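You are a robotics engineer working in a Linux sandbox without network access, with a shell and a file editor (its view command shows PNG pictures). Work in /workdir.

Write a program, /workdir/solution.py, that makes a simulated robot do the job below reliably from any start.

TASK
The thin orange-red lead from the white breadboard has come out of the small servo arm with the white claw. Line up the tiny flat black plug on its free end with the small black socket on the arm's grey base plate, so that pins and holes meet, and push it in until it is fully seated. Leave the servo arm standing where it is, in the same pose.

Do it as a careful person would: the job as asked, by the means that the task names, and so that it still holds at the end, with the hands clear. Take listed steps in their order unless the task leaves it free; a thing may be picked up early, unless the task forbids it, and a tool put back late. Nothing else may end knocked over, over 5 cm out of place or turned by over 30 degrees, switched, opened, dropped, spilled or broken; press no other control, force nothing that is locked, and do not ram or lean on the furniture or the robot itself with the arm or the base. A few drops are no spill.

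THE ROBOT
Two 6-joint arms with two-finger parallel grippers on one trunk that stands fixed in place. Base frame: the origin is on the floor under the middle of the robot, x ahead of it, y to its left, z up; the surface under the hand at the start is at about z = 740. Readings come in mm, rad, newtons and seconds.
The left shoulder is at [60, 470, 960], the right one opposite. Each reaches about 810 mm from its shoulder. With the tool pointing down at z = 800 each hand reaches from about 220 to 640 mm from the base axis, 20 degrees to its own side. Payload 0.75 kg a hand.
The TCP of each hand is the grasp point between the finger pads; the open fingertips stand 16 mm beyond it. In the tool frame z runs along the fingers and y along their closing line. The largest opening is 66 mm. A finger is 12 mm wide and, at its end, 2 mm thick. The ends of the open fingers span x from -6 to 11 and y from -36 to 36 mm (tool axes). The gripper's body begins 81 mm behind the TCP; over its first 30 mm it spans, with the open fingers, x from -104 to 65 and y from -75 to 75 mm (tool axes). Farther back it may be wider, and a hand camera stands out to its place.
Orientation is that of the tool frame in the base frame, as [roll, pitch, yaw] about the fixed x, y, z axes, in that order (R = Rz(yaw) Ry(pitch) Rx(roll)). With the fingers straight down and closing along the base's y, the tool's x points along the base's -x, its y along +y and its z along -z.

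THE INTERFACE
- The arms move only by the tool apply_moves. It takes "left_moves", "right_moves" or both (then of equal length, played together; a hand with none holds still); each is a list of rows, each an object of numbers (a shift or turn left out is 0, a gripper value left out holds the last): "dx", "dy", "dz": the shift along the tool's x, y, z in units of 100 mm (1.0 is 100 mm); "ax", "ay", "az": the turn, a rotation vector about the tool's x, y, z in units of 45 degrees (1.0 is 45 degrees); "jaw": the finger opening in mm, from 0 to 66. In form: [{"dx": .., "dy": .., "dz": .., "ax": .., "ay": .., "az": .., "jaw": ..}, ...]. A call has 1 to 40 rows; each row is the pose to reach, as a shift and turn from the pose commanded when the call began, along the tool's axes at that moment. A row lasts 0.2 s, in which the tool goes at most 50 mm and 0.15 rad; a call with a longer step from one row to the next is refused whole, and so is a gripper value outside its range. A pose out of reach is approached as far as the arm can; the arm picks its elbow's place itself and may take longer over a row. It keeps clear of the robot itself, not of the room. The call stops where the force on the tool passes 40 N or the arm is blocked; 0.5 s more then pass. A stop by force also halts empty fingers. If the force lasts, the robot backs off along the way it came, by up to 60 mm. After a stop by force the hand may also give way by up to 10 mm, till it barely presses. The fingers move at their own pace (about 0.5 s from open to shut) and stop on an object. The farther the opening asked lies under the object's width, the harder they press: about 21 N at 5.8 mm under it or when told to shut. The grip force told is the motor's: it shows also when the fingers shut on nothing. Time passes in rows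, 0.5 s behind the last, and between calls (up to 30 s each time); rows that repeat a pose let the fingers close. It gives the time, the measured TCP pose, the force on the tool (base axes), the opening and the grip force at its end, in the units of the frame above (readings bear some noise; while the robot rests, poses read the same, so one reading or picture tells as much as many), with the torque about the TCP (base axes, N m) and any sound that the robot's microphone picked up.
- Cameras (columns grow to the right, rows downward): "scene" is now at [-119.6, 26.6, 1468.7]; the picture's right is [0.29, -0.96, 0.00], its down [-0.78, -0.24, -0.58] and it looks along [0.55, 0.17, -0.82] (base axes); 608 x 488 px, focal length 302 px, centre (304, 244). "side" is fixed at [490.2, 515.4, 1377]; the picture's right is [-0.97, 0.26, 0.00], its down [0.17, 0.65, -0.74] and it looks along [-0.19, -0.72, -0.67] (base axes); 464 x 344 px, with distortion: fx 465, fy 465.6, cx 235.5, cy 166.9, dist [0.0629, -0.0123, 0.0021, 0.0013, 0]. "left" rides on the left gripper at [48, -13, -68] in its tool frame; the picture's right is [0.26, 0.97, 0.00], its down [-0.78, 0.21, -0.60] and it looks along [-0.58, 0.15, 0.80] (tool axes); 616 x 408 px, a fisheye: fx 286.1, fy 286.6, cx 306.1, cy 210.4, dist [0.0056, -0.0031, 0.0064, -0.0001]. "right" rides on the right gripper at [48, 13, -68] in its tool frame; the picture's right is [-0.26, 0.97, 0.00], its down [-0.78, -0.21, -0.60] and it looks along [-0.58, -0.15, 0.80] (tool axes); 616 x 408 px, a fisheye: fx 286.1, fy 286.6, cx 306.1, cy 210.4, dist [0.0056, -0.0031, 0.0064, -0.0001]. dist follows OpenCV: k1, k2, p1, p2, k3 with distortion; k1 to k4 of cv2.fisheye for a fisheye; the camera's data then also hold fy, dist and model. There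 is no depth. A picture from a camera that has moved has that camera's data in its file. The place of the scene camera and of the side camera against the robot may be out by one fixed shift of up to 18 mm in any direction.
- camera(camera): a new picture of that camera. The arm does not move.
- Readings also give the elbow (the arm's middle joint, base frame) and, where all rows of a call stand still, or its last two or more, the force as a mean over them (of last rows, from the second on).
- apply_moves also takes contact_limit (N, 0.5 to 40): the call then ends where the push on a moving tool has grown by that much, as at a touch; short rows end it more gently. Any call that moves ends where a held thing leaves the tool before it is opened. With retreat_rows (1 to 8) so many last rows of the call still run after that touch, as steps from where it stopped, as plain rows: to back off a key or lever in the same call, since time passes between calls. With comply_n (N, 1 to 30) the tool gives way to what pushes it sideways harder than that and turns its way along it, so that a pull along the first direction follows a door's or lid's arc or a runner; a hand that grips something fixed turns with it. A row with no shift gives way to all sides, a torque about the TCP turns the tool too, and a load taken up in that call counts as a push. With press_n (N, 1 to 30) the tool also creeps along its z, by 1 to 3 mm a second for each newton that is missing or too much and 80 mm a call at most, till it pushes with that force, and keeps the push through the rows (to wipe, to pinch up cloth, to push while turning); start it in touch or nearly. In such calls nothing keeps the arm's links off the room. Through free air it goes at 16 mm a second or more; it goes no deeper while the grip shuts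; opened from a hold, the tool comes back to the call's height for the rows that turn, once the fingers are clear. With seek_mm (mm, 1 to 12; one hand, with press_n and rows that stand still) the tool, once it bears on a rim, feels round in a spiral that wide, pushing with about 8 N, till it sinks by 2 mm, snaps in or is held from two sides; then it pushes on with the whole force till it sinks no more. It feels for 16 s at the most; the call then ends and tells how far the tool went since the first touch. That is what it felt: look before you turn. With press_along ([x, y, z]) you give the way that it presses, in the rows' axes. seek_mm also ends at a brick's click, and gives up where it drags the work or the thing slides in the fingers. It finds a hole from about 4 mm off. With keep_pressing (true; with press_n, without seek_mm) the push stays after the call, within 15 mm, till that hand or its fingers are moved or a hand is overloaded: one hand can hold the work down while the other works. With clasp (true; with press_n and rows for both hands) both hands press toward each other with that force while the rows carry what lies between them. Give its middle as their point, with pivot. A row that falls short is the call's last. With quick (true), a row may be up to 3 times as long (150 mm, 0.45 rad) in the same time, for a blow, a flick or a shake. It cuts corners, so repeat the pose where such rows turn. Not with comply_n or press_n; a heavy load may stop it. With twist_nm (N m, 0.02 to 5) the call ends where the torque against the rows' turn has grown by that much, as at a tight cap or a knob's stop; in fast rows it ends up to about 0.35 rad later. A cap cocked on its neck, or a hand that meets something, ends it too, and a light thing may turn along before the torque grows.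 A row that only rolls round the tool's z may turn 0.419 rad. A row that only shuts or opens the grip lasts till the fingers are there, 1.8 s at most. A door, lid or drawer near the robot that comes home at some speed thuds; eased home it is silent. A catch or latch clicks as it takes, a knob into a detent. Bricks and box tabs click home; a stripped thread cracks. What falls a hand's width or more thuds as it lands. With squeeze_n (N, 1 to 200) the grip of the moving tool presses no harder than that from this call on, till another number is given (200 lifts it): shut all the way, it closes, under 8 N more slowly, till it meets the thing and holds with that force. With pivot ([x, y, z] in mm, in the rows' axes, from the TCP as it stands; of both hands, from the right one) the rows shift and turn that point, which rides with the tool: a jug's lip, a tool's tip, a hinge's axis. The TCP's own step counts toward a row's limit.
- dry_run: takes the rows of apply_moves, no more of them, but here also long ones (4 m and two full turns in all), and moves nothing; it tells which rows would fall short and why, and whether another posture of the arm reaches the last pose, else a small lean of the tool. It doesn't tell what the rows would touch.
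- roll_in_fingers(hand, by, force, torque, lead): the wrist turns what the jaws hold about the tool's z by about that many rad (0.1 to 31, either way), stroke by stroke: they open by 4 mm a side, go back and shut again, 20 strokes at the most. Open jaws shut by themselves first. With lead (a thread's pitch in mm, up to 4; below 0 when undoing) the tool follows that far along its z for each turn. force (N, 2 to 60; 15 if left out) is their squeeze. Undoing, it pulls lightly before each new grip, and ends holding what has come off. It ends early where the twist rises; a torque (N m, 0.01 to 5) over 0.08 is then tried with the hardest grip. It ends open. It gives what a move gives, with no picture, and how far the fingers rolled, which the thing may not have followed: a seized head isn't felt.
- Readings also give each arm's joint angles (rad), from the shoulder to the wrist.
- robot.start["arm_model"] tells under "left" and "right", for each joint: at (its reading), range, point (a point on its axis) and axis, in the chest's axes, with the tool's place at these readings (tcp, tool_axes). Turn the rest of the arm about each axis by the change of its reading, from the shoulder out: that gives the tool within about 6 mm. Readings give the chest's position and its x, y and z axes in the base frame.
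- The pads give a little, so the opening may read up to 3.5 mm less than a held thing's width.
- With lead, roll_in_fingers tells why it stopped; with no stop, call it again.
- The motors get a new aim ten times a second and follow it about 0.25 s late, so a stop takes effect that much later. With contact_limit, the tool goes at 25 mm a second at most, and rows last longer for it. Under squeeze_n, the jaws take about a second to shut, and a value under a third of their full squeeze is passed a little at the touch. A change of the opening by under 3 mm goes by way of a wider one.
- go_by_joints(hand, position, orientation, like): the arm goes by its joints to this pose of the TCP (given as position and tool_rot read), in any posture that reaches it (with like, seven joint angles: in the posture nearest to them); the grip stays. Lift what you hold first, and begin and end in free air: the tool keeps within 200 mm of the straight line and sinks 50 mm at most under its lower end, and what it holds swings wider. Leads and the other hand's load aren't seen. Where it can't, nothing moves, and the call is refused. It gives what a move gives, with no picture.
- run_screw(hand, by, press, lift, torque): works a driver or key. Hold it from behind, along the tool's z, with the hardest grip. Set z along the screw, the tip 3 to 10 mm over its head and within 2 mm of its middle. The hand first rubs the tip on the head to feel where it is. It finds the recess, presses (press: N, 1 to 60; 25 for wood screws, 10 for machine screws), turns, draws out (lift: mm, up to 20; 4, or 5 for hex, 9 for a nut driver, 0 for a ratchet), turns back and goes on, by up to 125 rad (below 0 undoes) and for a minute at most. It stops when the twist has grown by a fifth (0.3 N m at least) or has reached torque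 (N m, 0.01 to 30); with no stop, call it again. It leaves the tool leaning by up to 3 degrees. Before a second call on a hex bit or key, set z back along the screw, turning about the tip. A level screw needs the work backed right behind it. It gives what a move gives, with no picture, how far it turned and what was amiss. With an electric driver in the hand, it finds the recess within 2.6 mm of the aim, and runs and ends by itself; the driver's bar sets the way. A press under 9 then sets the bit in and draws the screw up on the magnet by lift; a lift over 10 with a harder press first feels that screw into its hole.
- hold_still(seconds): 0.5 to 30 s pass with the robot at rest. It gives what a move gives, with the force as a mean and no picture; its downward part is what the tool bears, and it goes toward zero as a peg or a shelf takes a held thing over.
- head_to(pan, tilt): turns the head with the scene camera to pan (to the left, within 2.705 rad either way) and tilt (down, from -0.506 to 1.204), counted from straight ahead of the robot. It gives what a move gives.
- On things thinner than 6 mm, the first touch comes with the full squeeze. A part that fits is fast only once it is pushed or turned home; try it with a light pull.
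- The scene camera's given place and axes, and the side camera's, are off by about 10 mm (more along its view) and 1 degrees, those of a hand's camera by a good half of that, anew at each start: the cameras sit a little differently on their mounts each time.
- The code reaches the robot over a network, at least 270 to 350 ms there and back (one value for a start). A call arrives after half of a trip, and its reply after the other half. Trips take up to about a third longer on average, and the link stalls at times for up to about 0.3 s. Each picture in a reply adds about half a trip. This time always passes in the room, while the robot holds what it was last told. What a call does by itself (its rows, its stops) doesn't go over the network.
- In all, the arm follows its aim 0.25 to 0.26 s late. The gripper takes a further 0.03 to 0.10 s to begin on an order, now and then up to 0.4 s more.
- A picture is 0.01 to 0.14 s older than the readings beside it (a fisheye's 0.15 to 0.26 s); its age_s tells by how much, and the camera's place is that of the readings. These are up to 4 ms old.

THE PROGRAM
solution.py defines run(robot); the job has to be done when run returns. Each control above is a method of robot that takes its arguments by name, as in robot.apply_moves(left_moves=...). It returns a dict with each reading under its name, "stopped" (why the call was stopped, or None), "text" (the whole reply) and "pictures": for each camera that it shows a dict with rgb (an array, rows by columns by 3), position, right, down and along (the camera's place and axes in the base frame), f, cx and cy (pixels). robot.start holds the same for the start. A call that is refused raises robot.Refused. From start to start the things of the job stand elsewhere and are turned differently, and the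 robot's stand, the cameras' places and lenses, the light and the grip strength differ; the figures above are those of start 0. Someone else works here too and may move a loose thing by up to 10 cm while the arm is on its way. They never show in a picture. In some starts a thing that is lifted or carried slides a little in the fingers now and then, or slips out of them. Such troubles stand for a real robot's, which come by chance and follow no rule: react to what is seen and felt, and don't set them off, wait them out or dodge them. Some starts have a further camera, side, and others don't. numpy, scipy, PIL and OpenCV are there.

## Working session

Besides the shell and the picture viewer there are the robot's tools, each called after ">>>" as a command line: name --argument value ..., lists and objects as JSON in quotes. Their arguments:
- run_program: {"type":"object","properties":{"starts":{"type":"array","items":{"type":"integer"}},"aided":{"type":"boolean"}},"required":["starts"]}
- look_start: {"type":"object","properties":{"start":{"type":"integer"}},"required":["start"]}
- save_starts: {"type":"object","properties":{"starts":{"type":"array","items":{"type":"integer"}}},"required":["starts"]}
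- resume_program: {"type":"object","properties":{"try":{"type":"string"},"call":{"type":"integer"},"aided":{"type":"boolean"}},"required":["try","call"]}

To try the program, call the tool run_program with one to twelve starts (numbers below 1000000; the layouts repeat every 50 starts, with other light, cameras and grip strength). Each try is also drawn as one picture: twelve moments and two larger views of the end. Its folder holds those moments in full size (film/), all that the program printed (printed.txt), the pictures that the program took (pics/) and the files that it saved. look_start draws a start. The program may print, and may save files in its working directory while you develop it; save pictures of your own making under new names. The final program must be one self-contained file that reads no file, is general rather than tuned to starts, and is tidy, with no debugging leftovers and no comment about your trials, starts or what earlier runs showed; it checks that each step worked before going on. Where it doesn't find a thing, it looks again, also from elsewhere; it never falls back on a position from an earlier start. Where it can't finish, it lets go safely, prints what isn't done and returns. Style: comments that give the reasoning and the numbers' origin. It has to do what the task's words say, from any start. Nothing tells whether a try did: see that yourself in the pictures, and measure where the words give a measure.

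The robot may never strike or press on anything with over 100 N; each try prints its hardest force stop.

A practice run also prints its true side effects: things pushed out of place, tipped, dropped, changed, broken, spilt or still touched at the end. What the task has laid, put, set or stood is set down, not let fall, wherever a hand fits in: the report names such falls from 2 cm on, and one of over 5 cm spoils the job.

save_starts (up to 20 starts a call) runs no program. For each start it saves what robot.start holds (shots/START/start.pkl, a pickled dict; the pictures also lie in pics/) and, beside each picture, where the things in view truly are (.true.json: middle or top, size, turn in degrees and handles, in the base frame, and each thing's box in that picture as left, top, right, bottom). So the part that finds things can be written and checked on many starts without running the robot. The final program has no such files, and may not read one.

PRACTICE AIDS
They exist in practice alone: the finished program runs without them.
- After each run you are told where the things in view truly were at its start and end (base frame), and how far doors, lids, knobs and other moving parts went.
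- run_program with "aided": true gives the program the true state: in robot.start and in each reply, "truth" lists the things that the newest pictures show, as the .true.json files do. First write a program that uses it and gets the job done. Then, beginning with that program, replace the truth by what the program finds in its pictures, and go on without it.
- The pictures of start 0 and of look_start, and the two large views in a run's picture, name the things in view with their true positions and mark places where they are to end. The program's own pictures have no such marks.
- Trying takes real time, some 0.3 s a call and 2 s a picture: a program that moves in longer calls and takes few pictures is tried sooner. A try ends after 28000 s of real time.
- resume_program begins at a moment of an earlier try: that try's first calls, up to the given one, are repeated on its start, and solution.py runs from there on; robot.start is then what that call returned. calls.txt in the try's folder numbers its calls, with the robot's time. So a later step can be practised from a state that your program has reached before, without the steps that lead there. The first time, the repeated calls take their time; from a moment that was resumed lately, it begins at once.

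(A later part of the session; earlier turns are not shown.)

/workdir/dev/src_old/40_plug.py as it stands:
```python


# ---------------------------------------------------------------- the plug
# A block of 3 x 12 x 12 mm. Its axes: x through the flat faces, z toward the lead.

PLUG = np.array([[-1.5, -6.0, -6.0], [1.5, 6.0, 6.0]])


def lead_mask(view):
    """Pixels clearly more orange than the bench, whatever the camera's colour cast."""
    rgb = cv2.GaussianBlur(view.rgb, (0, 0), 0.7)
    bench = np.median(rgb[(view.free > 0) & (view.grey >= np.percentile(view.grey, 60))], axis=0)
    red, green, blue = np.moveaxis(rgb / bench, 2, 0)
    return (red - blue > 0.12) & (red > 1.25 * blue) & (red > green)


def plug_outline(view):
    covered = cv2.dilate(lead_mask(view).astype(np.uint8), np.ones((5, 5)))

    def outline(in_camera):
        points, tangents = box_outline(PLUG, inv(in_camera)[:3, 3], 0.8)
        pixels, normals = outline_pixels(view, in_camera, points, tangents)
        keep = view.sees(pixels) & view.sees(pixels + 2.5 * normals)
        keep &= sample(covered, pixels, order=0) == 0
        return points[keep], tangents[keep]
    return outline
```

View /tmp/a.png

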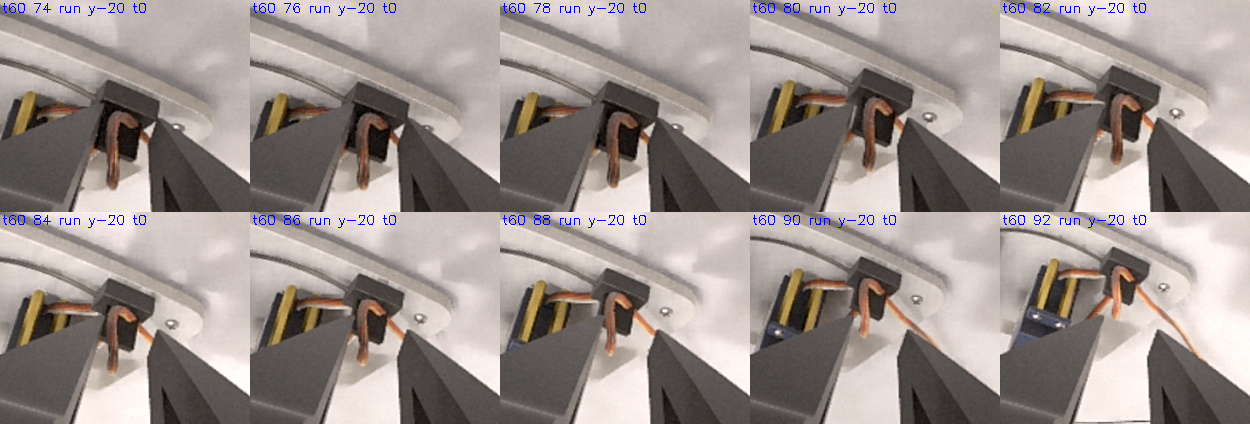

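```bash
cd /workdir/dev; ls; wc -l src/*.py; cat mk.sh; cat src/10_geom.py src/20_view.py src/30_rig.py
```

```text
a_.py
ba.py
base0.py
cal.py
cal2.pkl
cal2.py
cal3.py
d.py
dbg.py
dyn.py
e1.py
e2.py
e3.py
ed.py
ev.py
fing.py
fing2.py
jit.py
lib.py
mk.sh
mkset.py
mont.py
old_90_job.py
reach.py
rigfit.py
rigfit2.py
shapes.py
src
src_old
strip.py
t1.py
t_far.py
t_plan.py
t_plug.py
t_sv.py
t_trace.py
top.py
util.py
vp.py
x0.py
x1.py
x2.py
x3.py
x4.py
x5.py
x6.py
x7.py
x8.py
x9.py
y1.py
y2.py
y3.py
y4.py
y5.py
y6.py
  128 src/10_geom.py
  235 src/20_view.py
   73 src/30_rig.py
  155 src/40_plug.py
  195 src/50_arm.py
  118 src/60_bench.py
  245 src/70_survey.py
  182 src/80_grips.py
  273 src/90_job.py
 1604 total
#!/bin/sh
# mk.sh: dev build;  mk.sh final: without the debugging lines
cd /workdir/dev
if [ "$1" = final ]; then cat src/*.py | grep -v 'DBG' > ../solution.py; else cat src/*.py dbg.py $1 > ../solution.py; fi
python -m py_compile ../solution.py && wc -l ../solution.py
import collections
import contextlib
import copy
import functools
import itertools
import re

import cv2
import numpy as np
from scipy.ndimage import gaussian_filter1d, map_coordinates
from scipy.optimize import least_squares
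from scipy.spatial.transform import Rotation

TABLE = 740.0
HANDS = ("left", "right")
X, Y, Z = range(3)


class Failed(Exception):
    """A step did not work; the message says what was seen or felt."""


@contextlib.contextmanager
def reported():
    """Prints why a step failed, and goes on."""
    try:
        yield
    except Failed as failure:
        print(failure)


# ---------------------------------------------------------------- poses
# Poses are 4 x 4 matrices in mm, or stacks of them. A "twist" is a shift and a rotation
# vector. A box is its low and its high corner.

inv = np.linalg.inv


def pose(at=(0, 0, 0), axes=np.eye(3)):
    at = np.asarray(at, float)
    out = np.zeros(np.broadcast_shapes(at.shape[:-1], axes.shape[:-2]) + (4, 4))
    out[..., :3, :3], out[..., :3, 3], out[..., 3, 3] = axes, at, 1
    return out


def about(axis, angle):
    a, b = (axis + 1) % 3, (axis + 2) % 3
    out = np.zeros(np.shape(angle) + (3, 3))
    out[..., axis, axis] = 1
    out[..., a, a] = out[..., b, b] = np.cos(angle)
    out[..., b, a], out[..., a, b] = np.sin(angle), -np.sin(angle)
    return out


def from_twist(twist):
    twist = np.asarray(twist, float)
    return pose(twist[..., :3], Rotation.from_rotvec(twist[..., 3:6]).as_matrix())


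def to_twist(frame):
    return np.concatenate([frame[..., :3, 3], Rotation.from_matrix(frame[..., :3, :3]).as_rotvec()], axis=-1)


def apply(frame, points):
    points = np.asarray(points, float)
    origin = frame[..., :3, 3] if points.ndim == 1 else frame[..., None, :3, 3]
    return points @ np.swapaxes(frame[..., :3, :3], -1, -2) + origin


def shifted(frame, by):
    return pose(by) @ frame


def length(v):
    return np.linalg.norm(v, axis=-1)


def unit(v):
    return v / (length(v)[..., None] + 1e-12)


def bearing(vectors):
    return np.arctan2(vectors[..., 1], vectors[..., 0])


def wrapped(angle):
    return (angle + np.pi) % (2 * np.pi) - np.pi


def combinations(*values):
    """Every combination of the values, as one flat array for each of them."""
    return [a.ravel() for a in np.meshgrid(*values, indexing="ij")]


def pointing_down(heading, lean=0.0):
    """Tool axes: fingers down, tipped by lean toward heading, where the hand's camera looks."""
    return about(Z, heading) @ about(Y, np.pi - lean)


def boxes(*rows):
    return np.array(rows, float).reshape(-1, 2, 3)


def box_skin(box, spacing):
    """Points on the faces of a box."""
    counts = ((box[1] - box[0]) / spacing).astype(int) + 2
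    grid = np.stack(combinations(*map(np.linspace, *box, counts)), axis=1)
    return grid[((grid == box[0]) | (grid == box[1])).any(axis=1)]


def box_distance(points, solids, most=60.0):
    """Distance from each point to the nearest box, below zero inside one, and capped at most."""
    out = np.full(points.shape[:-1], most)
    near = ((points > solids.min(axis=(0, 1)) - most) & (points < solids.max(axis=(0, 1)) + most)).all(axis=-1)
    close, best = np.ascontiguousarray(points[near].T, np.float32), out[near]
    for low, high in solids.astype(np.float32)[..., None]:
        gap = np.maximum(low - close, close - high)
        best = np.minimum(best, np.sqrt((np.maximum(gap, 0) ** 2).sum(axis=0)) + np.minimum(gap.max(axis=0), 0))
    out[near] = best
    return out


def hits(origin, rays, solids, grow=0.0):
    """Distance along each ray to the first box; inf for a miss."""
    rays, origin = np.where(np.abs(rays) < 1e-9, 1e-9, rays)[:, None], origin[..., None, :]
    a, b = (solids[:, 0] - grow - origin) / rays, (solids[:, 1] + grow - origin) / rays
    enter, leave = np.minimum(a, b).max(axis=2), np.maximum(a, b).min(axis=2)
    return np.where((enter < leave) & (leave > 0), enter, np.inf).min(axis=1)


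# ---------------------------------------------------------------- pictures

class View:
    """One picture with its lens; frame is the camera's pose in the base frame."""

    def __init__(self, picture):
        self.rgb = np.asarray(picture["rgb"], np.float32)
        self.grey = self.rgb.mean(axis=2)
        self.focal = np.array([picture["f"], picture.get("fy", picture["f"])])
        self.centre = np.array([picture["cx"], picture["cy"]])
        self.fisheye = picture.get("model") == "fisheye"
        self.dist = np.asarray(picture.get("dist", np.zeros(4)), float)
        axes = np.stack([picture[k] for k in ("right", "down", "along")], axis=1)
        self.frame = pose(picture["position"], Rotation.from_matrix(axes).as_matrix())
        rows, cols = np.indices(self.grey.shape)
        self.free = np.ones(self.grey.shape, np.uint8)
        if self.fisheye:
            # The image circle ends 314 px from the centre.
            self.free[np.hypot(cols - self.centre[0], rows - self.centre[1]) > 305] = 0
        # The bench is the bright thing that fills most of each picture.
        lit = self.grey >= np.percentile(self.grey[self.free > 0], 60)
        self.bench = np.median(self.rgb[lit], axis=0)

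    def orange(self):
        """0 to 1: how surely a pixel shows something thin and orange, whatever the colour cast."""
        red, green, blue = np.moveaxis(cv2.GaussianBlur(self.rgb, (0, 0), 0.7) / self.bench, 2, 0)
        warmth = (red - 0.4 * green - 0.6 * blue) / (red + 0.15)
        ridge = cv2.morphologyEx(np.maximum(warmth, 0), cv2.MORPH_TOPHAT, np.ones((15, 15)))
        return np.clip((ridge - 0.06) / 0.2, 0, 1) * self.free

    def black(self):
        """0 to 1: how surely a pixel shows something small and black; shadows are paler."""
        around = cv2.morphologyEx(cv2.blur(self.grey, (3, 3)), cv2.MORPH_CLOSE, np.ones((51, 51)))
        dark = np.clip((0.65 - self.grey / (around + 1)) / 0.25, 0, 1)
        return dark * (1 - self.orange) * self.free

    def _stretch(self, angle):
        return np.polyval(np.r_[self.dist[3::-1], 1.0], angle * angle)

    def pixels(self, points):
        """Pixels of points given in the camera's axes."""
        xy = points[..., :2]
        if self.fisheye:
            r = np.linalg.norm(xy, axis=-1) + 1e-9
            angle = np.arctan2(r, points[..., 2])
            scale = angle * self._stretch(np.minimum(angle, 1.3)) / r
        else:
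            scale = 1 / np.maximum(points[..., 2], 1.0)
        return xy * scale[..., None] * self.focal + self.centre

    def rays(self, pixels):
        """Unit rays, in the camera's axes."""
        xy = (np.asarray(pixels, float) - self.centre) / self.focal
        if not self.fisheye:
            return unit(np.concatenate([xy, np.ones_like(xy[..., :1])], axis=-1))
        bent = angle = np.linalg.norm(xy, axis=-1, keepdims=True) + 1e-9
        for _ in range(4):
            angle = bent / self._stretch(np.minimum(angle, 1.3))
        return np.concatenate([xy / bent * np.sin(angle), np.cos(angle)], axis=-1)

    def project(self, points):
        return self.pixels(apply(inv(self.frame), points))

    def on_level(self, pixels, z):
        rays = self.rays(pixels) @ self.frame[:3, :3].T
        reach = (z - self.frame[2, 3]) / np.minimum(rays[..., 2:], -1e-3)
        return self.frame[:3, 3] + reach * rays

    def silhouette(self, frame, solids):
        mask = np.zeros(self.grey.shape, np.uint8)
        for box in solids:
            corners = self.project(apply(frame, list(itertools.product(*box.T))))
            cv2.fillConvexPoly(mask, cv2.convexHull(np.round(8 * corners).astype(np.int32)), 1, shift=3)
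        return mask > 0

    def sees(self, pixels):
        return sample(self.free, pixels, order=0, mode="constant") > 0

    def edges(self, pixels, normals, reach):
        """Offset along each normal to the best dark-to-bright step, and its slope."""
        steps = np.arange(-reach - 2, reach + 2.01, 0.5)
        line = pixels[:, None] + steps[None, :, None] * normals[:, None]
        side = (normals[:, ::-1] * [1, -1])[:, None]
        profile = sum(sample(self.grey, line + k * side) for k in (-0.7, 0, 0.7)) / 3
        slope = 2 * gaussian_filter1d(profile, 1.6, axis=1, order=1, mode="nearest")
        near = np.exp(-0.5 * (steps / (1.2 * reach)) ** 2)
        best = np.argmax((slope * near)[:, 4:-4], axis=1) + 4
        left, top, right = (slope[np.arange(len(pixels)), best + k] for k in (-1, 0, 1))
        vertex = 0.5 * (left - right) / np.minimum(left - 2 * top + right, -1e-6)
        return steps[best] + 0.5 * np.clip(vertex, -1.5, 1.5), top


def sample(image, pixels, order=1, mode="nearest"):
    return map_coordinates(image, [pixels[..., 1], pixels[..., 0]], order=order, mode=mode)


def grown(mask, by):
    return cv2.dilate(mask.astype(np.uint8), cv2.getStructuringElement(cv2.MORPH_ELLIPSE, (2 * by + 1,) * 2)) > 0


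def box_outline(box, eye, spacing):
    """Points on the outline of a box seen from eye, and directions that run round it."""
    points, tangents = [], []
    facing = np.array([eye < box[0], eye > box[1]])
    for a in range(3):
        b, c = (a + 1) % 3, (a + 2) % 3
        count = max(int((box[1, a] - box[0, a]) / spacing), 1)
        for i, j in itertools.product((0, 1), repeat=2):
            if facing[i, b] == facing[j, c]:
                continue
            edge = np.empty((count, 3))
            edge[:, a] = np.linspace(box[0, a], box[1, a], count + 2)[1:-1]
            edge[:, b], edge[:, c] = box[i, b], box[j, c]
            along = np.eye(3)[a]
            along *= np.sign(np.cross(edge[0] - eye, along) @ (edge[0] - box.mean(axis=0)))
            points.append(edge)
            tangents.append(np.tile(along, (count, 1)))
    return np.vstack(points), np.vstack(tangents)


def outline_pixels(view, in_camera, points, tangents):
    """Pixels of outline points and their outward normals."""
    pixels = view.pixels(apply(in_camera, points))
    along = unit(view.pixels(apply(in_camera, points + 0.1 * tangents)) - pixels)
    return pixels, along[:, ::-1] * [-1, 1]


def best_slide(view, in_camera, outline, reach=9):
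    """The shift across the line of sight that lays most of a small outline on edges.

    Searching all shifts at once keeps the edge of a shadow from catching one side of it.
    """
    points, tangents = outline(in_camera)
    if not len(points):
        return np.zeros(3)
    pixels, normals = outline_pixels(view, in_camera, points, tangents)
    slides = np.stack(combinations(*[np.arange(-reach, reach + 1.0)] * 2), axis=1)
    outer, inner = (sample(view.grey, pixels + slides[:, None] + side * normals) + 5 for side in (1.5, -1.5))
    slide = slides[np.argmax(np.clip(np.log(outer / inner), 0, 0.4).mean(axis=1))]
    middle = in_camera[:3, 3]
    return view.rays(view.pixels(middle) + slide) * length(middle) - middle


def fit_outlines(sights, spread, reaches, start=None):
    """Finds the parameters that lay dark outlines on the edges in the pictures.

    A sight is (view, place, outline): place(parameters) gives the thing's pose in the
    camera and outline(that pose) its outline. spread is each parameter's prior deviation
    from zero, and reaches are the search widths in px, round by round. Returns the
    parameters, their covariance and the share of the outline that lies on an edge.
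    """
    spread = np.asarray(spread, float)
    x = np.zeros(len(spread)) if start is None else np.array(start, float)
    for reach in reaches:
        normal, pull, on_edge = np.diag(spread ** -2.0), -x / spread ** 2, [np.zeros(1)]
        noise = max(0.4, reach / 5)
        for view, place, outline in sights:
            points, tangents = outline(place(x))
            if not len(points):
                continue
            pixels, normals = outline_pixels(view, place(x), points, tangents)
            offset, slope = view.edges(pixels, normals, reach)
            moved = np.stack([apply(place(x + step), points) for step in 1e-4 * np.eye(len(x))])
            jacobian = ((view.pixels(moved) - pixels) * normals).sum(axis=2).T / 1e-4
            # Grain gives slopes of up to 4 grey levels a pixel; outliers fade out.
            weight = np.clip((slope - 4) / 10, 0, 1) / (1 + (offset / (2 * noise)) ** 2) ** 2
            normal += jacobian.T @ (jacobian * weight[:, None]) / noise ** 2
            pull += jacobian.T @ (weight * offset) / noise ** 2
            on_edge.append((slope > 6) & (np.abs(offset) < 1.0))
        x = x + np.linalg.solve(normal, pull)
    return x, np.linalg.inv(normal), np.concatenate(on_edge).mean()


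# ---------------------------------------------------------------- the fingers
# Triangulated from hand pictures at several openings, in tool axes, for the finger on
# the +y side with the jaws shut. Its inner face leans back by 6 degrees.

FINGER_EDGES = [([5.9, -0.1, 16.0], [0.3, -0.1, 16.0], 8),
                ([-2.76, 0.24, 12.73], [-25.64, 6.61, -50.0], 16),
                ([15.45, 17.73, -20.0], [8.58, 3.14, 14.0], 12)]
FINGER_BLADE = np.array([[8.2, 0, 16], [-1.6, 0, 16], [8.2, 2.3, 16], [-1.6, 2.3, 16],
                         [-32.3, 8.5, -68], [-32.3, 30, -68], [19.7, 5.8, -42], [19.7, 27, -42]])
FINGER_ROOT = np.array([[x, y, z] for y in (6.0, 34.0) for x, z in
                        ((19, -40), (26, -44), (30, -50), (31, -58), (24, -75), (-32, -75))])
FINGERTIP = np.array([3.3, 0.0, 16.0])


def nominal_mount(hand):
    """The hand camera in the tool frame, as the robot's description gives it."""
    side = 1 if hand == "right" else -1
    along, right = np.array([-0.577, -0.153 * side, 0.802]), np.array([-0.256 * side, 0.967, 0])
    axes = np.stack([right, np.cross(along, right), along], axis=1)
    return pose([47.6, 12.6 * side, -67.7], Rotation.from_matrix(axes).as_matrix())


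def finger_outline(opening):
    points, tangents = [], []
    for side, (a, b, count) in itertools.product((-1, 1), FINGER_EDGES):
        points.append((np.linspace(a, b, count) + [0, opening / 2, 0]) * [1, side, 1])
        tangents.append(np.tile(unit(np.subtract(b, a)) * [side, 1, side], (count, 1)))
    return np.vstack(points), np.vstack(tangents)


def finger_mask(view, mount, opening):
    mask = np.zeros(view.grey.shape, np.uint8)
    for side, part in itertools.product((-1, 1), (FINGER_BLADE, FINGER_ROOT)):
        corners = apply(inv(mount), (part + [0, opening / 2, 0]) * [1, side, 1])
        for trio in itertools.combinations(corners, 3):
            rim = np.vstack([np.linspace(trio[k - 1], trio[k], 8) for k in range(3)])
            cv2.fillPoly(mask, [np.round(8 * view.pixels(rim)).astype(np.int32)], 1, shift=3)
    return mask


def fit_mount(hand, shots):
    """The camera's true place in the tool frame from (view, opening) pairs, and the fit's share."""
    nominal = nominal_mount(hand)
    shifts = np.array(list(itertools.product(range(-10, 11, 2), range(-10, 11, 2),
                                             range(-24, 25, 4))), float)
    score = np.zeros(len(shifts))
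    sights = []
    for view, opening in shots:
        outline = finger_outline(opening)
        _, normals = outline_pixels(view, inv(nominal), *outline)
        pixels = view.pixels(apply(inv(nominal), outline[0]) - shifts[:, None])
        bright = (view.grey > 0.45 * np.percentile(view.grey, 85)).astype(np.float32)
        bright = cv2.GaussianBlur(bright, (0, 0), 3)
        score += (sample(bright, pixels + 5 * normals) - sample(bright, pixels - 5 * normals)).mean(axis=1)
        sights.append((view, lambda x: inv(nominal @ from_twist(x)), lambda _, o=outline: o))
    x, _, share = fit_outlines(sights, [4, 4, 8, 0.007, 0.007, 0.007], (12, 8, 5, 3, 2, 2),
                               np.r_[shifts[np.argmax(score)], 0, 0, 0])
    return nominal @ from_twist(x), share


# ---------------------------------------------------------------- the servo arm
# Its dark parts as boxes (low corner, high corner), triangulated from hand pictures and
# scaled to its 120 x 110 mm plate. Origin: on the bench under the turntable's axis;
# x points to the claw.

RIG = boxes(
    [-57.9, 12.2, 9.2, -46.3, 29.7, 15.7],     # socket
    [-37.8, -52.7, 9.2, 37.5, -32.5, 16.6],    # display
    [-29.7, -9.8, 9.2, 10.1, 9.6, 45.3],       # base servo
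    [-37.0, -9.0, 35.5, 17.2, 9.0, 38.0],      # its flange
    [-15.9, -22.3, 53.0, 15.6, 16.6, 54.6],    # turntable
    [-9.7, -20.2, 56.2, 9.7, 15.6, 95.2],      # shoulder servo
    [-12.8, -22.3, 53.2, 12.5, -20.7, 103.2],  # its bracket
    [-10.7, 23.2, 75.0, 36.1, 24.8, 96.1],     # boom: two cheeks, front and servo
    [-10.8, -24.8, 75.0, 34.6, -23.2, 96.0],
    [34.0, -38.7, 74.0, 35.8, 24.7, 97.1],
    [35.8, -29.8, 75.7, 71.9, 9.7, 95.1],
    [-36.5, -7.7, 9.2, 17.3, 7.7, 35.1],       # from here on rough hulls of posts, knob, wrist
    [-8.6, -20.2, 95.6, 8.6, 8.6, 102.3],
    [-6.7, -36.5, 79.3, 6.7, -25.0, 92.7],
    [35.5, -36.5, 77.4, 64.3, 17.3, 93.7],
    [72.0, -21.1, 63.0, 120.0, 21.1, 91.8])
RIG_SHARP = 11
# What the hands keep off: the tower with the boom's cables and the white claw, and the plate.
TOWER = np.vstack([RIG[2:], boxes([10, -27, 74, 72, 25, 103], [10, -39, 74, 72, 25, 95], [120, -34, 78, 172, 34, 98])])
FOOT = np.vstack([RIG[:2], boxes([-60, -55, 0, 60, 55, 9])])


def rig_outline(view):
    def outline(in_camera):
        eye = inv(in_camera)[:3, 3]
        parts = [box_outline(box, eye, 3.0 if k else 1.0) for k, box in enumerate(RIG[:RIG_SHARP])]
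        points, tangents = (np.vstack(part) for part in zip(*parts))
        pixels, normals = outline_pixels(view, in_camera, points, tangents)
        keep = view.sees(pixels - 2 * normals)
        for out in (1.0, 3.5):
            # An edge counts only where something bright lies behind it.
            beside = pixels + out * normals
            keep &= view.sees(beside)
            keep &= np.isinf(hits(eye, view.rays(beside) @ in_camera[:3, :3], RIG))
        return points[keep], tangents[keep]
    return outline


def match_shape(view, solids, guess, reach, turns):
    """Slides and turns a dark thing on the bench till its silhouette fits; gives (score, pose).

    The score is the dark share of the silhouette less that of a rim round it.
    """
    dark = np.clip((0.55 - view.grey / view.bench.mean()) / 0.2, 0, 1).astype(np.float32)
    dark[view.free == 0] = 0.4
    middle = solids.mean(axis=(0, 1))
    centre = apply(guess, middle)
    scale = view.focal[0] / length(centre - view.frame[:3, 3])
    span = int(reach * scale) + 1
    dark = np.pad(dark, span, constant_values=0.4)
    best = (-1.0, guess)
    for angle in turns:
        turned = guess @ pose(middle, about(Z, angle)) @ pose(-middle)
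        inside = view.silhouette(turned, solids)
        rim = grown(inside, int(10 * scale) + 1) & ~inside
        if not rim.any():
            continue
        x, y, w, h = cv2.boundingRect((rim | inside).astype(np.uint8))
        inside, rim = inside[y:y + h, x:x + w], rim[y:y + h, x:x + w]
        template = (inside / inside.sum() - rim / rim.sum()).astype(np.float32)
        scores = cv2.matchTemplate(dark[y:y + h + 2 * span, x:x + w + 2 * span], template, cv2.TM_CCORR)
        _, score, _, at = cv2.minMaxLoc(scores)
        if score > best[0]:
            best = (score, shifted(turned, view.on_level(view.project(centre) + at - span, centre[2]) - centre))
    return best
```

```bash
cd /workdir/dev; cat src/40_plug.py src/50_arm.py
```

```text
# ---------------------------------------------------------------- the plug and its lead
# A block of 3 x 12 x 12 mm. Its axes: z toward the lead, x through the flat faces and
# away from the side to which the lead arches.

PLUG = np.array([[-1.5, -6.0, -6.0], [1.5, 6.0, 6.0]])
LEAD_HEIGHT = 45.0  # the lead arches about 30 mm high from a standing plug
LEAD_STEP = 4.0


def sphere(count):
    """Evenly spread unit vectors."""
    z, round_ = np.linspace(-1, 1, count), 2.39996 * np.arange(count)
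    return np.c_[np.sqrt(1 - z * z) * np.cos(round_), np.sqrt(1 - z * z) * np.sin(round_), z]


def plug_outline(view):
    covered = grown(view.orange > 0.5, 2)

    def outline(in_camera):
        points, tangents = box_outline(PLUG, inv(in_camera)[:3, 3], 0.8)
        pixels, normals = outline_pixels(view, in_camera, points, tangents)
        keep = view.sees(pixels) & view.sees(pixels + 2.5 * normals) & ~sample(covered, pixels, order=0)
        return points[keep], tangents[keep]
    return outline


def plug_spots(view):
    """Middles of lone black spots of the plug's size, and how surely a lead runs up to each."""
    black = (view.black > 0.5).astype(np.uint8)
    joined = cv2.morphologyEx(black, cv2.MORPH_OPEN, np.ones((2, 2)))
    joined = cv2.morphologyEx(joined, cv2.MORPH_CLOSE, np.ones((7, 7)))  # the lead may cross it
    _, labels, stats, middles = cv2.connectedComponentsWithStats(joined * view.free)
    scale = length(view.on_level(middles, TABLE) - view.frame[:3, 3]) / view.focal[0]
    area, span = stats[:, 4] * scale ** 2, stats[:, 2:4].max(axis=1) * scale
    spots = np.flatnonzero((area > 20) & (area < 500) & (span > 7) & (span < 36) & (scale < 4))
    wire, weights = view.orange * ~grown(black, 1), []
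    for k in spots:
        (x, y), r = middles[k].astype(int), int(25 / scale[k])
        patch = np.s_[max(y - r, 0):y + r + 1, max(x - r, 0):x + r + 1]
        lead = wire[patch].sum() * scale[k] ** 2
        clutter = black[patch][~grown(labels[patch] == k, 2)].sum() * scale[k] ** 2
        weights.append((0.3 + 0.7 * min(lead / 20, 1)) / (1 + clutter / 100))
    return middles[spots], np.array(weights)


def plug_places(views):
    """Points that look like the plug in two views or more, the likeliest first."""
    spots = [(k, view.frame[:3, 3], view.frame[:3, :3] @ ray)
             for k, view in enumerate(views) for ray in view.rays(plug_spots(view)[0])]
    found = []
    for (i, a, u), (j, b, v) in itertools.combinations(spots, 2):
        if i == j or u @ v > 0.985:
            continue
        s, t = np.linalg.lstsq(np.c_[u, -v], b - a, rcond=None)[0]
        point = (a + s * u + b + t * v) / 2
        if min(s, t) > 60 and length(a + s * u - point) < 3 and point[2] > TABLE - 8:
            votes = np.zeros(len(views))
            for k, eye, ray in spots:
                votes[k] = max(votes[k], 1 - length(np.cross(point - eye, ray)) / 10)
            found.append((votes.sum(), point))
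    places = []
    for _, point in sorted(found, key=lambda entry: -entry[0]):
        if all(length(point - place) > 15 for place in places):
            places.append(point)
    return places


def fit_plug(views, near):
    """The plug's pose from close views, and the share of its outline that fits.

    The last view counts as exact; the others' frames are shifted to agree with it.
    """
    ups = sphere(300)
    ups = pointing_down(np.arctan2(ups[:, 1], ups[:, 0]), np.arccos(-ups[:, 2]))
    guesses = pose(near, (ups[:, None] @ about(Z, np.radians(np.arange(0, 180, 12)))).reshape(-1, 3, 3))
    body = apply(guesses, np.stack(combinations([0], [-5.3, 0, 5.3], [-5.3, 0, 5.3]), axis=1))
    stub = apply(guesses, [[0, 0, 8], [0, 0, 10], [0, 0, 12]])
    score = 0
    for view in views:
        solid, wire = (cv2.GaussianBlur(part, (0, 0), 1.5) for part in (np.maximum(view.black, 0.6 * view.orange), view.orange))
        on_body, on_stub = view.project(body), view.project(stub)
        score = score + np.max([sample(solid, on_body + slide).mean(axis=1) + 0.3 * sample(wire, on_stub + slide).mean(axis=1)
                                for slide in itertools.product(range(-4, 5, 2), repeat=2)], axis=0)
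    outlines = [plug_outline(view) for view in views]
    spread = [3, 3, 3, 0.3, 0.3, 0.3] + [0.8] * 3 * (len(views) - 1) + [0.05] * 3

    def placed(guess, k):
        return lambda x: inv(shifted(views[k].frame, x[6 + 3 * k:9 + 3 * k])) @ guess @ from_twist(x)

    fits = []
    for _ in range(5):
        guess = guesses[np.argmax(score)]
        sights = [(view, placed(guess, k), outlines[k]) for k, view in enumerate(views)]
        x = np.zeros(len(spread))
        for reaches in ((5, 4, 3, 2), (3, 2, 2)):
            x[6:] -= np.concatenate([view.frame[:3, :3] @ best_slide(view, place(x), outline) for view, place, outline in sights])
            x, _, share = fit_outlines(sights, spread, reaches, x)
        fits.append((share + score.max() / len(views), share, guess @ from_twist(x), x[6:].reshape(-1, 3)))
        score[(guesses[:, :3, 2] @ guess[:3, 2] > 0.93) & (np.abs(guesses[:, :3, 0] @ guess[:3, 0]) > 0.93)] = 0
    _, share, plug, shifts = max(fits, key=lambda fit: fit[0])
    for view, shift in zip(views, shifts):
        view.frame = shifted(view.frame, shift)
    # The flat faces are square, so only the lead tells which side is the top.
    sides = plug @ pose(axes=about(X, np.arange(4) * np.pi / 2))
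    return max(sides, key=lambda side: trace_lead(views, side, 6)[1] + 0.2 * side[2, 2]), share


def trace_lead(views, plug, steps=45):
    """Points along the lead from the plug on, as far as all views agree on it, and their score."""
    wires = [np.minimum(1.3 * cv2.GaussianBlur(np.minimum(2 * view.orange, 1), (0, 0), 1.5), 1) for view in views]
    fan = sphere(600)
    paths, scores = apply(plug, [[[0, 0, 6 - LEAD_STEP], [0, 0, 6]]]), np.zeros(1)
    for _ in range(steps):
        straight = unit(paths[:, -1] - paths[:, -2]) @ fan.T
        old, way = np.nonzero(straight > 0.75)
        points = paths[old, -1] + LEAD_STEP * fan[way]
        pixels = [view.project(points) for view in views]
        seen = np.sum([view.sees(at) for view, at in zip(views, pixels)], axis=0)
        support = np.sum([sample(wire, at, mode="constant") for wire, at in zip(wires, pixels)], axis=0) / np.maximum(seen, 2)
        total = scores[old] + support - 2 * (1 - straight[old, way])
        best = np.argsort(-total)
        best = best[(support[best] > 0.73) & (points[best, 2] > TABLE - 3) & (points[best, 2] < TABLE + LEAD_HEIGHT + 10)]
        # The best path into each cubic millimetre goes on, unless it has doubled back on itself.
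        best = best[np.sort(np.unique(np.round(points[best]), axis=0, return_index=True)[1])[:80]]
        best = best[length(paths[old[best], :-1] - points[best, None]).min(axis=1) > 6]
        if not len(best):
            break
        paths, scores = np.concatenate([paths[old[best]], points[best, None]], axis=1), total[best]
    return paths[0, 1:], scores[0]


def arch_of(plug, lead):
    """How far the first 25 mm of the lead lie, on average, along the plug's x; about 6 mm either way."""
    return apply(inv(plug), lead[2:7])[:, 0].mean()


def lead_through(views, point, reach=45):
    """The lead that passes through a point, from one end of what the views show to the other."""
    def onward(start, way, steps):
        axes = pointing_down(bearing(way), np.arccos(-unit(way)[2]))
        return trace_lead(views, pose(start, axes) @ pose([0, 0, -6]), steps)

    half, _ = max((onward(point, way, 6) for way in sphere(14)), key=lambda trace: trace[1])
    if len(half) < 3:
        return half
    return np.vstack([onward(point, point - half[2], reach)[0][:0:-1], onward(point, half[2] - point, reach)[0]])


def is_lead_end(views, plug, lead):
    """Whether the lead ends at this plug, in an arch; a dark wire that crosses under it looks alike."""
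    if len(lead) < 9 or abs(arch_of(plug, lead)) < 1.5:
        return False
    return length(lead_through(views, lead[5], 15)[:, None] - lead).min(axis=1).max() < 32


# ---------------------------------------------------------------- the robot's arms

# The hand behind the fingers, as the other hand's camera shows it: the block on its back,
# the rail, the camera and the wrist.
HAND = boxes([-104, -27, -135, -20, 27, -85], [-20, -75, -111, 20, 75, -73],
             [20, -24, -90, 62, 24, -59], [-35, -38, -230, 45, 38, -111])
WHOLE_HAND = np.vstack([HAND, boxes([-32, -38, -81, 32, 38, -30], [-18, -22, -30, 18, 22, 16])])
HAND_SKIN = np.vstack([box_skin(box, spacing) for box, spacing in zip(HAND, (18, (4, 13, 13), 15, 20))])
FINGER_SKIN = np.vstack([np.linspace(a, b, 10) for a in FINGER_BLADE[:4] for b in FINGER_BLADE[4:]] + [FINGER_ROOT])
SKIN = np.vstack([FINGER_SKIN, FINGER_SKIN * [1, -1, 1], HAND_SKIN])
SKIN_PER_OPENING = np.outer(np.repeat([0.5, -0.5, 0], [len(FINGER_SKIN)] * 2 + [len(HAND_SKIN)]), [0, 1, 0])

STIFFNESS = np.array([135.0, 135, 135, 25, 55, 10])  # N m / rad


def apart(a, b):
    """How far the hand's extremities move, on average, from one tool pose to the other."""
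    marks = [FINGERTIP, [-80, 0, -100], [0, 75, -100], [0, -75, -100]]
    return length(apply(a, marks) - apply(b, marks)).mean(axis=-1)


class Link:
    """The robot, with its newest readings and whether the plug was last heard to go in."""

    def __init__(self, robot):
        self.robot, self.state, self.snapped = robot, robot.start, False

    def call(self, name, **arguments):
        try:
            self.state = getattr(self.robot, name)(**arguments)
        except self.robot.Refused as reason:
            raise Failed(f"{name} was refused: {reason}") from reason
        for sound in re.findall(r"\b(snap|pop)\b", self.state["text"]):
            self.snapped = sound == "snap"
        return self.state

    def picture(self, camera):
        return View(self.robot.camera(camera=camera)["pictures"][camera])


class Arm:
    """One arm. Joint vectors are the motors' readings; tool poses are where the hand truly is.

    The two differ by error: an offset for each joint and a small shift of the tool.
    """

    def __init__(self, link, hand):
        self.link, self.hand = link, hand
        self.side = 1 if hand == "right" else -1
        model = link.robot.start["arm_model"][hand]
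        points = np.array(model["point"])
        self.shoulder = points[1] + link.robot.start["chest position"]
        self.lengths = length(np.diff([points[1], points[3], points[5], model["tcp"]], axis=0))
        self.crank = np.arccos((points[3, 2] - points[1, 2]) / self.lengths[0]) - model["at"][1]
        self.limits = np.delete(model["range"], 2, axis=0)  # the third joint listed is fixed
        self.rest = pose([380, self.shoulder[1], TABLE + 260], pointing_down(0))
        self.mount = nominal_mount(hand)
        self.error = np.zeros(9)
        self.bias = np.zeros(6)
        self.command = self.command_for(self.joints)

    def forward(self, q):
        q = np.moveaxis(q, -1, 0)
        yawed = about(Z, self.side * q[0])
        upper, fore = yawed @ about(Y, q[1] + self.crank), yawed @ about(Y, q[1] + q[2])
        tool = fore @ about(Z, self.side * q[3]) @ about(Y, q[4]) @ about(Z, self.side * q[5])
        return pose(self.shoulder + sum(a * link[..., 2] for a, link in zip(self.lengths, (upper, fore, tool))), tool)

    def inverse(self, tool):
        upper, fore, hand = self.lengths
        x, y, z = np.moveaxis(apply(tool, [0, 0, -hand]) - self.shoulder, -1, 0)
        bend = np.arccos(np.clip((x * x + y * y + z * z - upper ** 2 - fore ** 2) / (2 * upper * fore), -1, 1))
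        yaw = np.arctan2(y, x)
        pitch = np.arctan2(np.hypot(x, y), z) - np.arctan2(fore * np.sin(bend), upper + fore * np.cos(bend))
        rest = about(Y, -pitch - bend) @ about(Z, -yaw) @ tool[..., :3, :3]
        return np.stack([self.side * yaw, pitch - self.crank, bend + self.crank,
                         self.side * np.arctan2(rest[..., 1, 2], rest[..., 0, 2]),
                         np.arccos(np.clip(rest[..., 2, 2], -1, 1)),
                         self.side * np.arctan2(rest[..., 2, 1], -rest[..., 2, 0])], axis=-1)

    def true_pose(self, q, error=None):
        error = self.error if error is None else error
        return self.forward(q + error[:6]) @ pose(error[6:])

    def joints_for(self, tool):
        return self.inverse(tool @ pose(-self.error[6:])) - self.error[:6]

    def strain(self, q):
        """0 for an easy posture, more toward a straight elbow or wrist, inf if out of reach."""
        bend, pitch = q[..., 2] - self.crank, q[..., 4]
        within = ((q > self.limits[:, 0] + 0.06) & (q < self.limits[:, 1] - 0.06)).all(axis=-1)
        cost = (np.maximum(0.95 - bend, 0) / 0.3) ** 2 + (np.maximum(0.6 - pitch, 0) / 0.3) ** 2
        return np.where(within & (bend > 0.5) & (pitch > 0.3) & (np.abs(q[..., 3]) < 2.0), cost, np.inf)

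    def sweep(self, a, b):
        """Tool poses from a to b: the fingertips go straight while each joint turns about evenly."""
        start, end = self.joints_for(np.array([a, b]))
        count = int(max(apart(a, b) / 10, np.abs(end - start).max() / 0.1)) + 2
        tools = self.true_pose(np.linspace(start, end, count))
        return shifted(tools, np.linspace(apply(a, FINGERTIP), apply(b, FINGERTIP), count) - apply(tools, FINGERTIP))

    def can_follow(self, tools):
        q = self.joints_for(tools)
        return np.abs(np.diff(q, axis=0)).max() < 0.25 and ((q[1:] > self.limits[:, 0]) & (q[1:] < self.limits[:, 1])).all()

    def command_for(self, q, way=0.0):
        """The command that brings the joints to q when they move by way.

        Readings against commands show a sag and, round it, a band in which a joint sticks
        (rad). At the shoulder both grow with the reach.
        """
        reach = length(apply(self.forward(q), [0, 0, -self.lengths[2]])[:2] - self.shoulder[:2]) / 550
        sag = np.array([0, 0.029 * reach, 0.006, 0, 0, 0])
        band = np.array([0.002, 0.003 + 0.019 * reach, 0.006, 0.003, 0.004, 0.003])
        return np.clip(q - sag + self.bias + band * np.clip(way / 0.002, -1, 1), *self.limits.T)

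    def reading(self, name):
        return self.link.state[f"{self.hand}_{name}"]

    @property
    def joints(self):
        axes = Rotation.from_euler("xyz", self.reading("tool_rot")).as_matrix()
        return self.inverse(pose(self.reading("position"), axes))

    @property
    def tool(self):
        return self.true_pose(self.joints)

    @property
    def opening(self):
        return self.reading("gripper_width")

    @property
    def holding(self):
        """Whether shut fingers have something between them; the squeezed lead may not show."""
        return self.opening > 0.4

    def jump(self, q):
        """An absolute move through free air; it also makes sure what the robot was last told."""
        target = self.forward(self.command_for(q))
        self.link.call("go_by_joints", hand=self.hand, position=target[:3, 3].tolist(),
                       orientation=Rotation.from_matrix(target[:3, :3]).as_euler("xyz").tolist(),
                       like=np.insert(q, 2, 0).tolist())
        self.command = self.command_for(q)

    def play(self, commands, jaw=None):
        """Runs straight in the joints from command to command, in rows well within the limits."""
        fine = [self.command]
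        for q in commands:
            way = self.forward(np.linspace(fine[-1], q, 11))
            steps = 10 * to_twist(inv(way[:-1]) @ way[1:])
            count = int(max(length(steps[:, :3]).max() / 35, length(steps[:, 3:]).max() / 0.11)) + 1
            fine += list(np.linspace(fine[-1], q, count + 1)[1:])
        for first in range(1, len(fine), 40):
            part = np.array(fine[first:first + 40])
            steps = to_twist(inv(self.forward(self.command)) @ self.forward(part)) / np.repeat([100, np.pi / 4], 3)
            grip = {} if jaw is None else {"jaw": float(jaw)}
            rows = [dict(zip(("dx", "dy", "dz", "ax", "ay", "az"), step), **grip) for step in steps.tolist()]
            reply = self.link.call("apply_moves", **{f"{self.hand}_moves": rows})
            if reply["stopped"] or "short by" in reply["text"]:
                # Rows count from the commanded pose, and the robot has just changed that.
                self.command = self.joints
                self.jump(self.joints)
                raise Failed(f"the {self.hand} hand did not get there: {reply['stopped'] or 'out of reach'}")
            self.command = part[-1]

    def follow(self, tools, jaw=None):
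        """Moves through tool poses, aiming past each by the sag and the friction."""
        path = self.joints_for(tools)
        commands = [self.command_for(q, q - before) for before, q in zip([self.joints, *path], path)]
        self.play([*commands, commands[-1]], jaw)

    def creep(self, tool, jaw=None, push=(0, 0, 0)):
        """One short, exact step, with the fingertips pushing by push (N).

        What a free step misses by is learnt as bias for the next ones.
        """
        goal = self.joints_for(tool)
        tips = apply(self.forward(goal + 1e-5 * np.eye(7, 6)), FINGERTIP)
        aim = goal + (tips[:6] - tips[6]) / 1e-2 @ push / STIFFNESS
        self.play([self.command_for(aim, aim - self.joints)], jaw)
        if not np.any(push):
            self.bias = np.clip(self.bias + 0.3 * (goal - self.joints), -0.015, 0.015)

    def grip(self, jaw, rows=3):
        self.play([self.command] * rows, jaw)

    def look(self):
        view = self.link.picture(self.hand)
        view.joints = self.joints
        view.frame = self.tool @ self.mount
        view.free[grown(finger_mask(view, self.mount, self.opening), 1)] = 0
        return view
```

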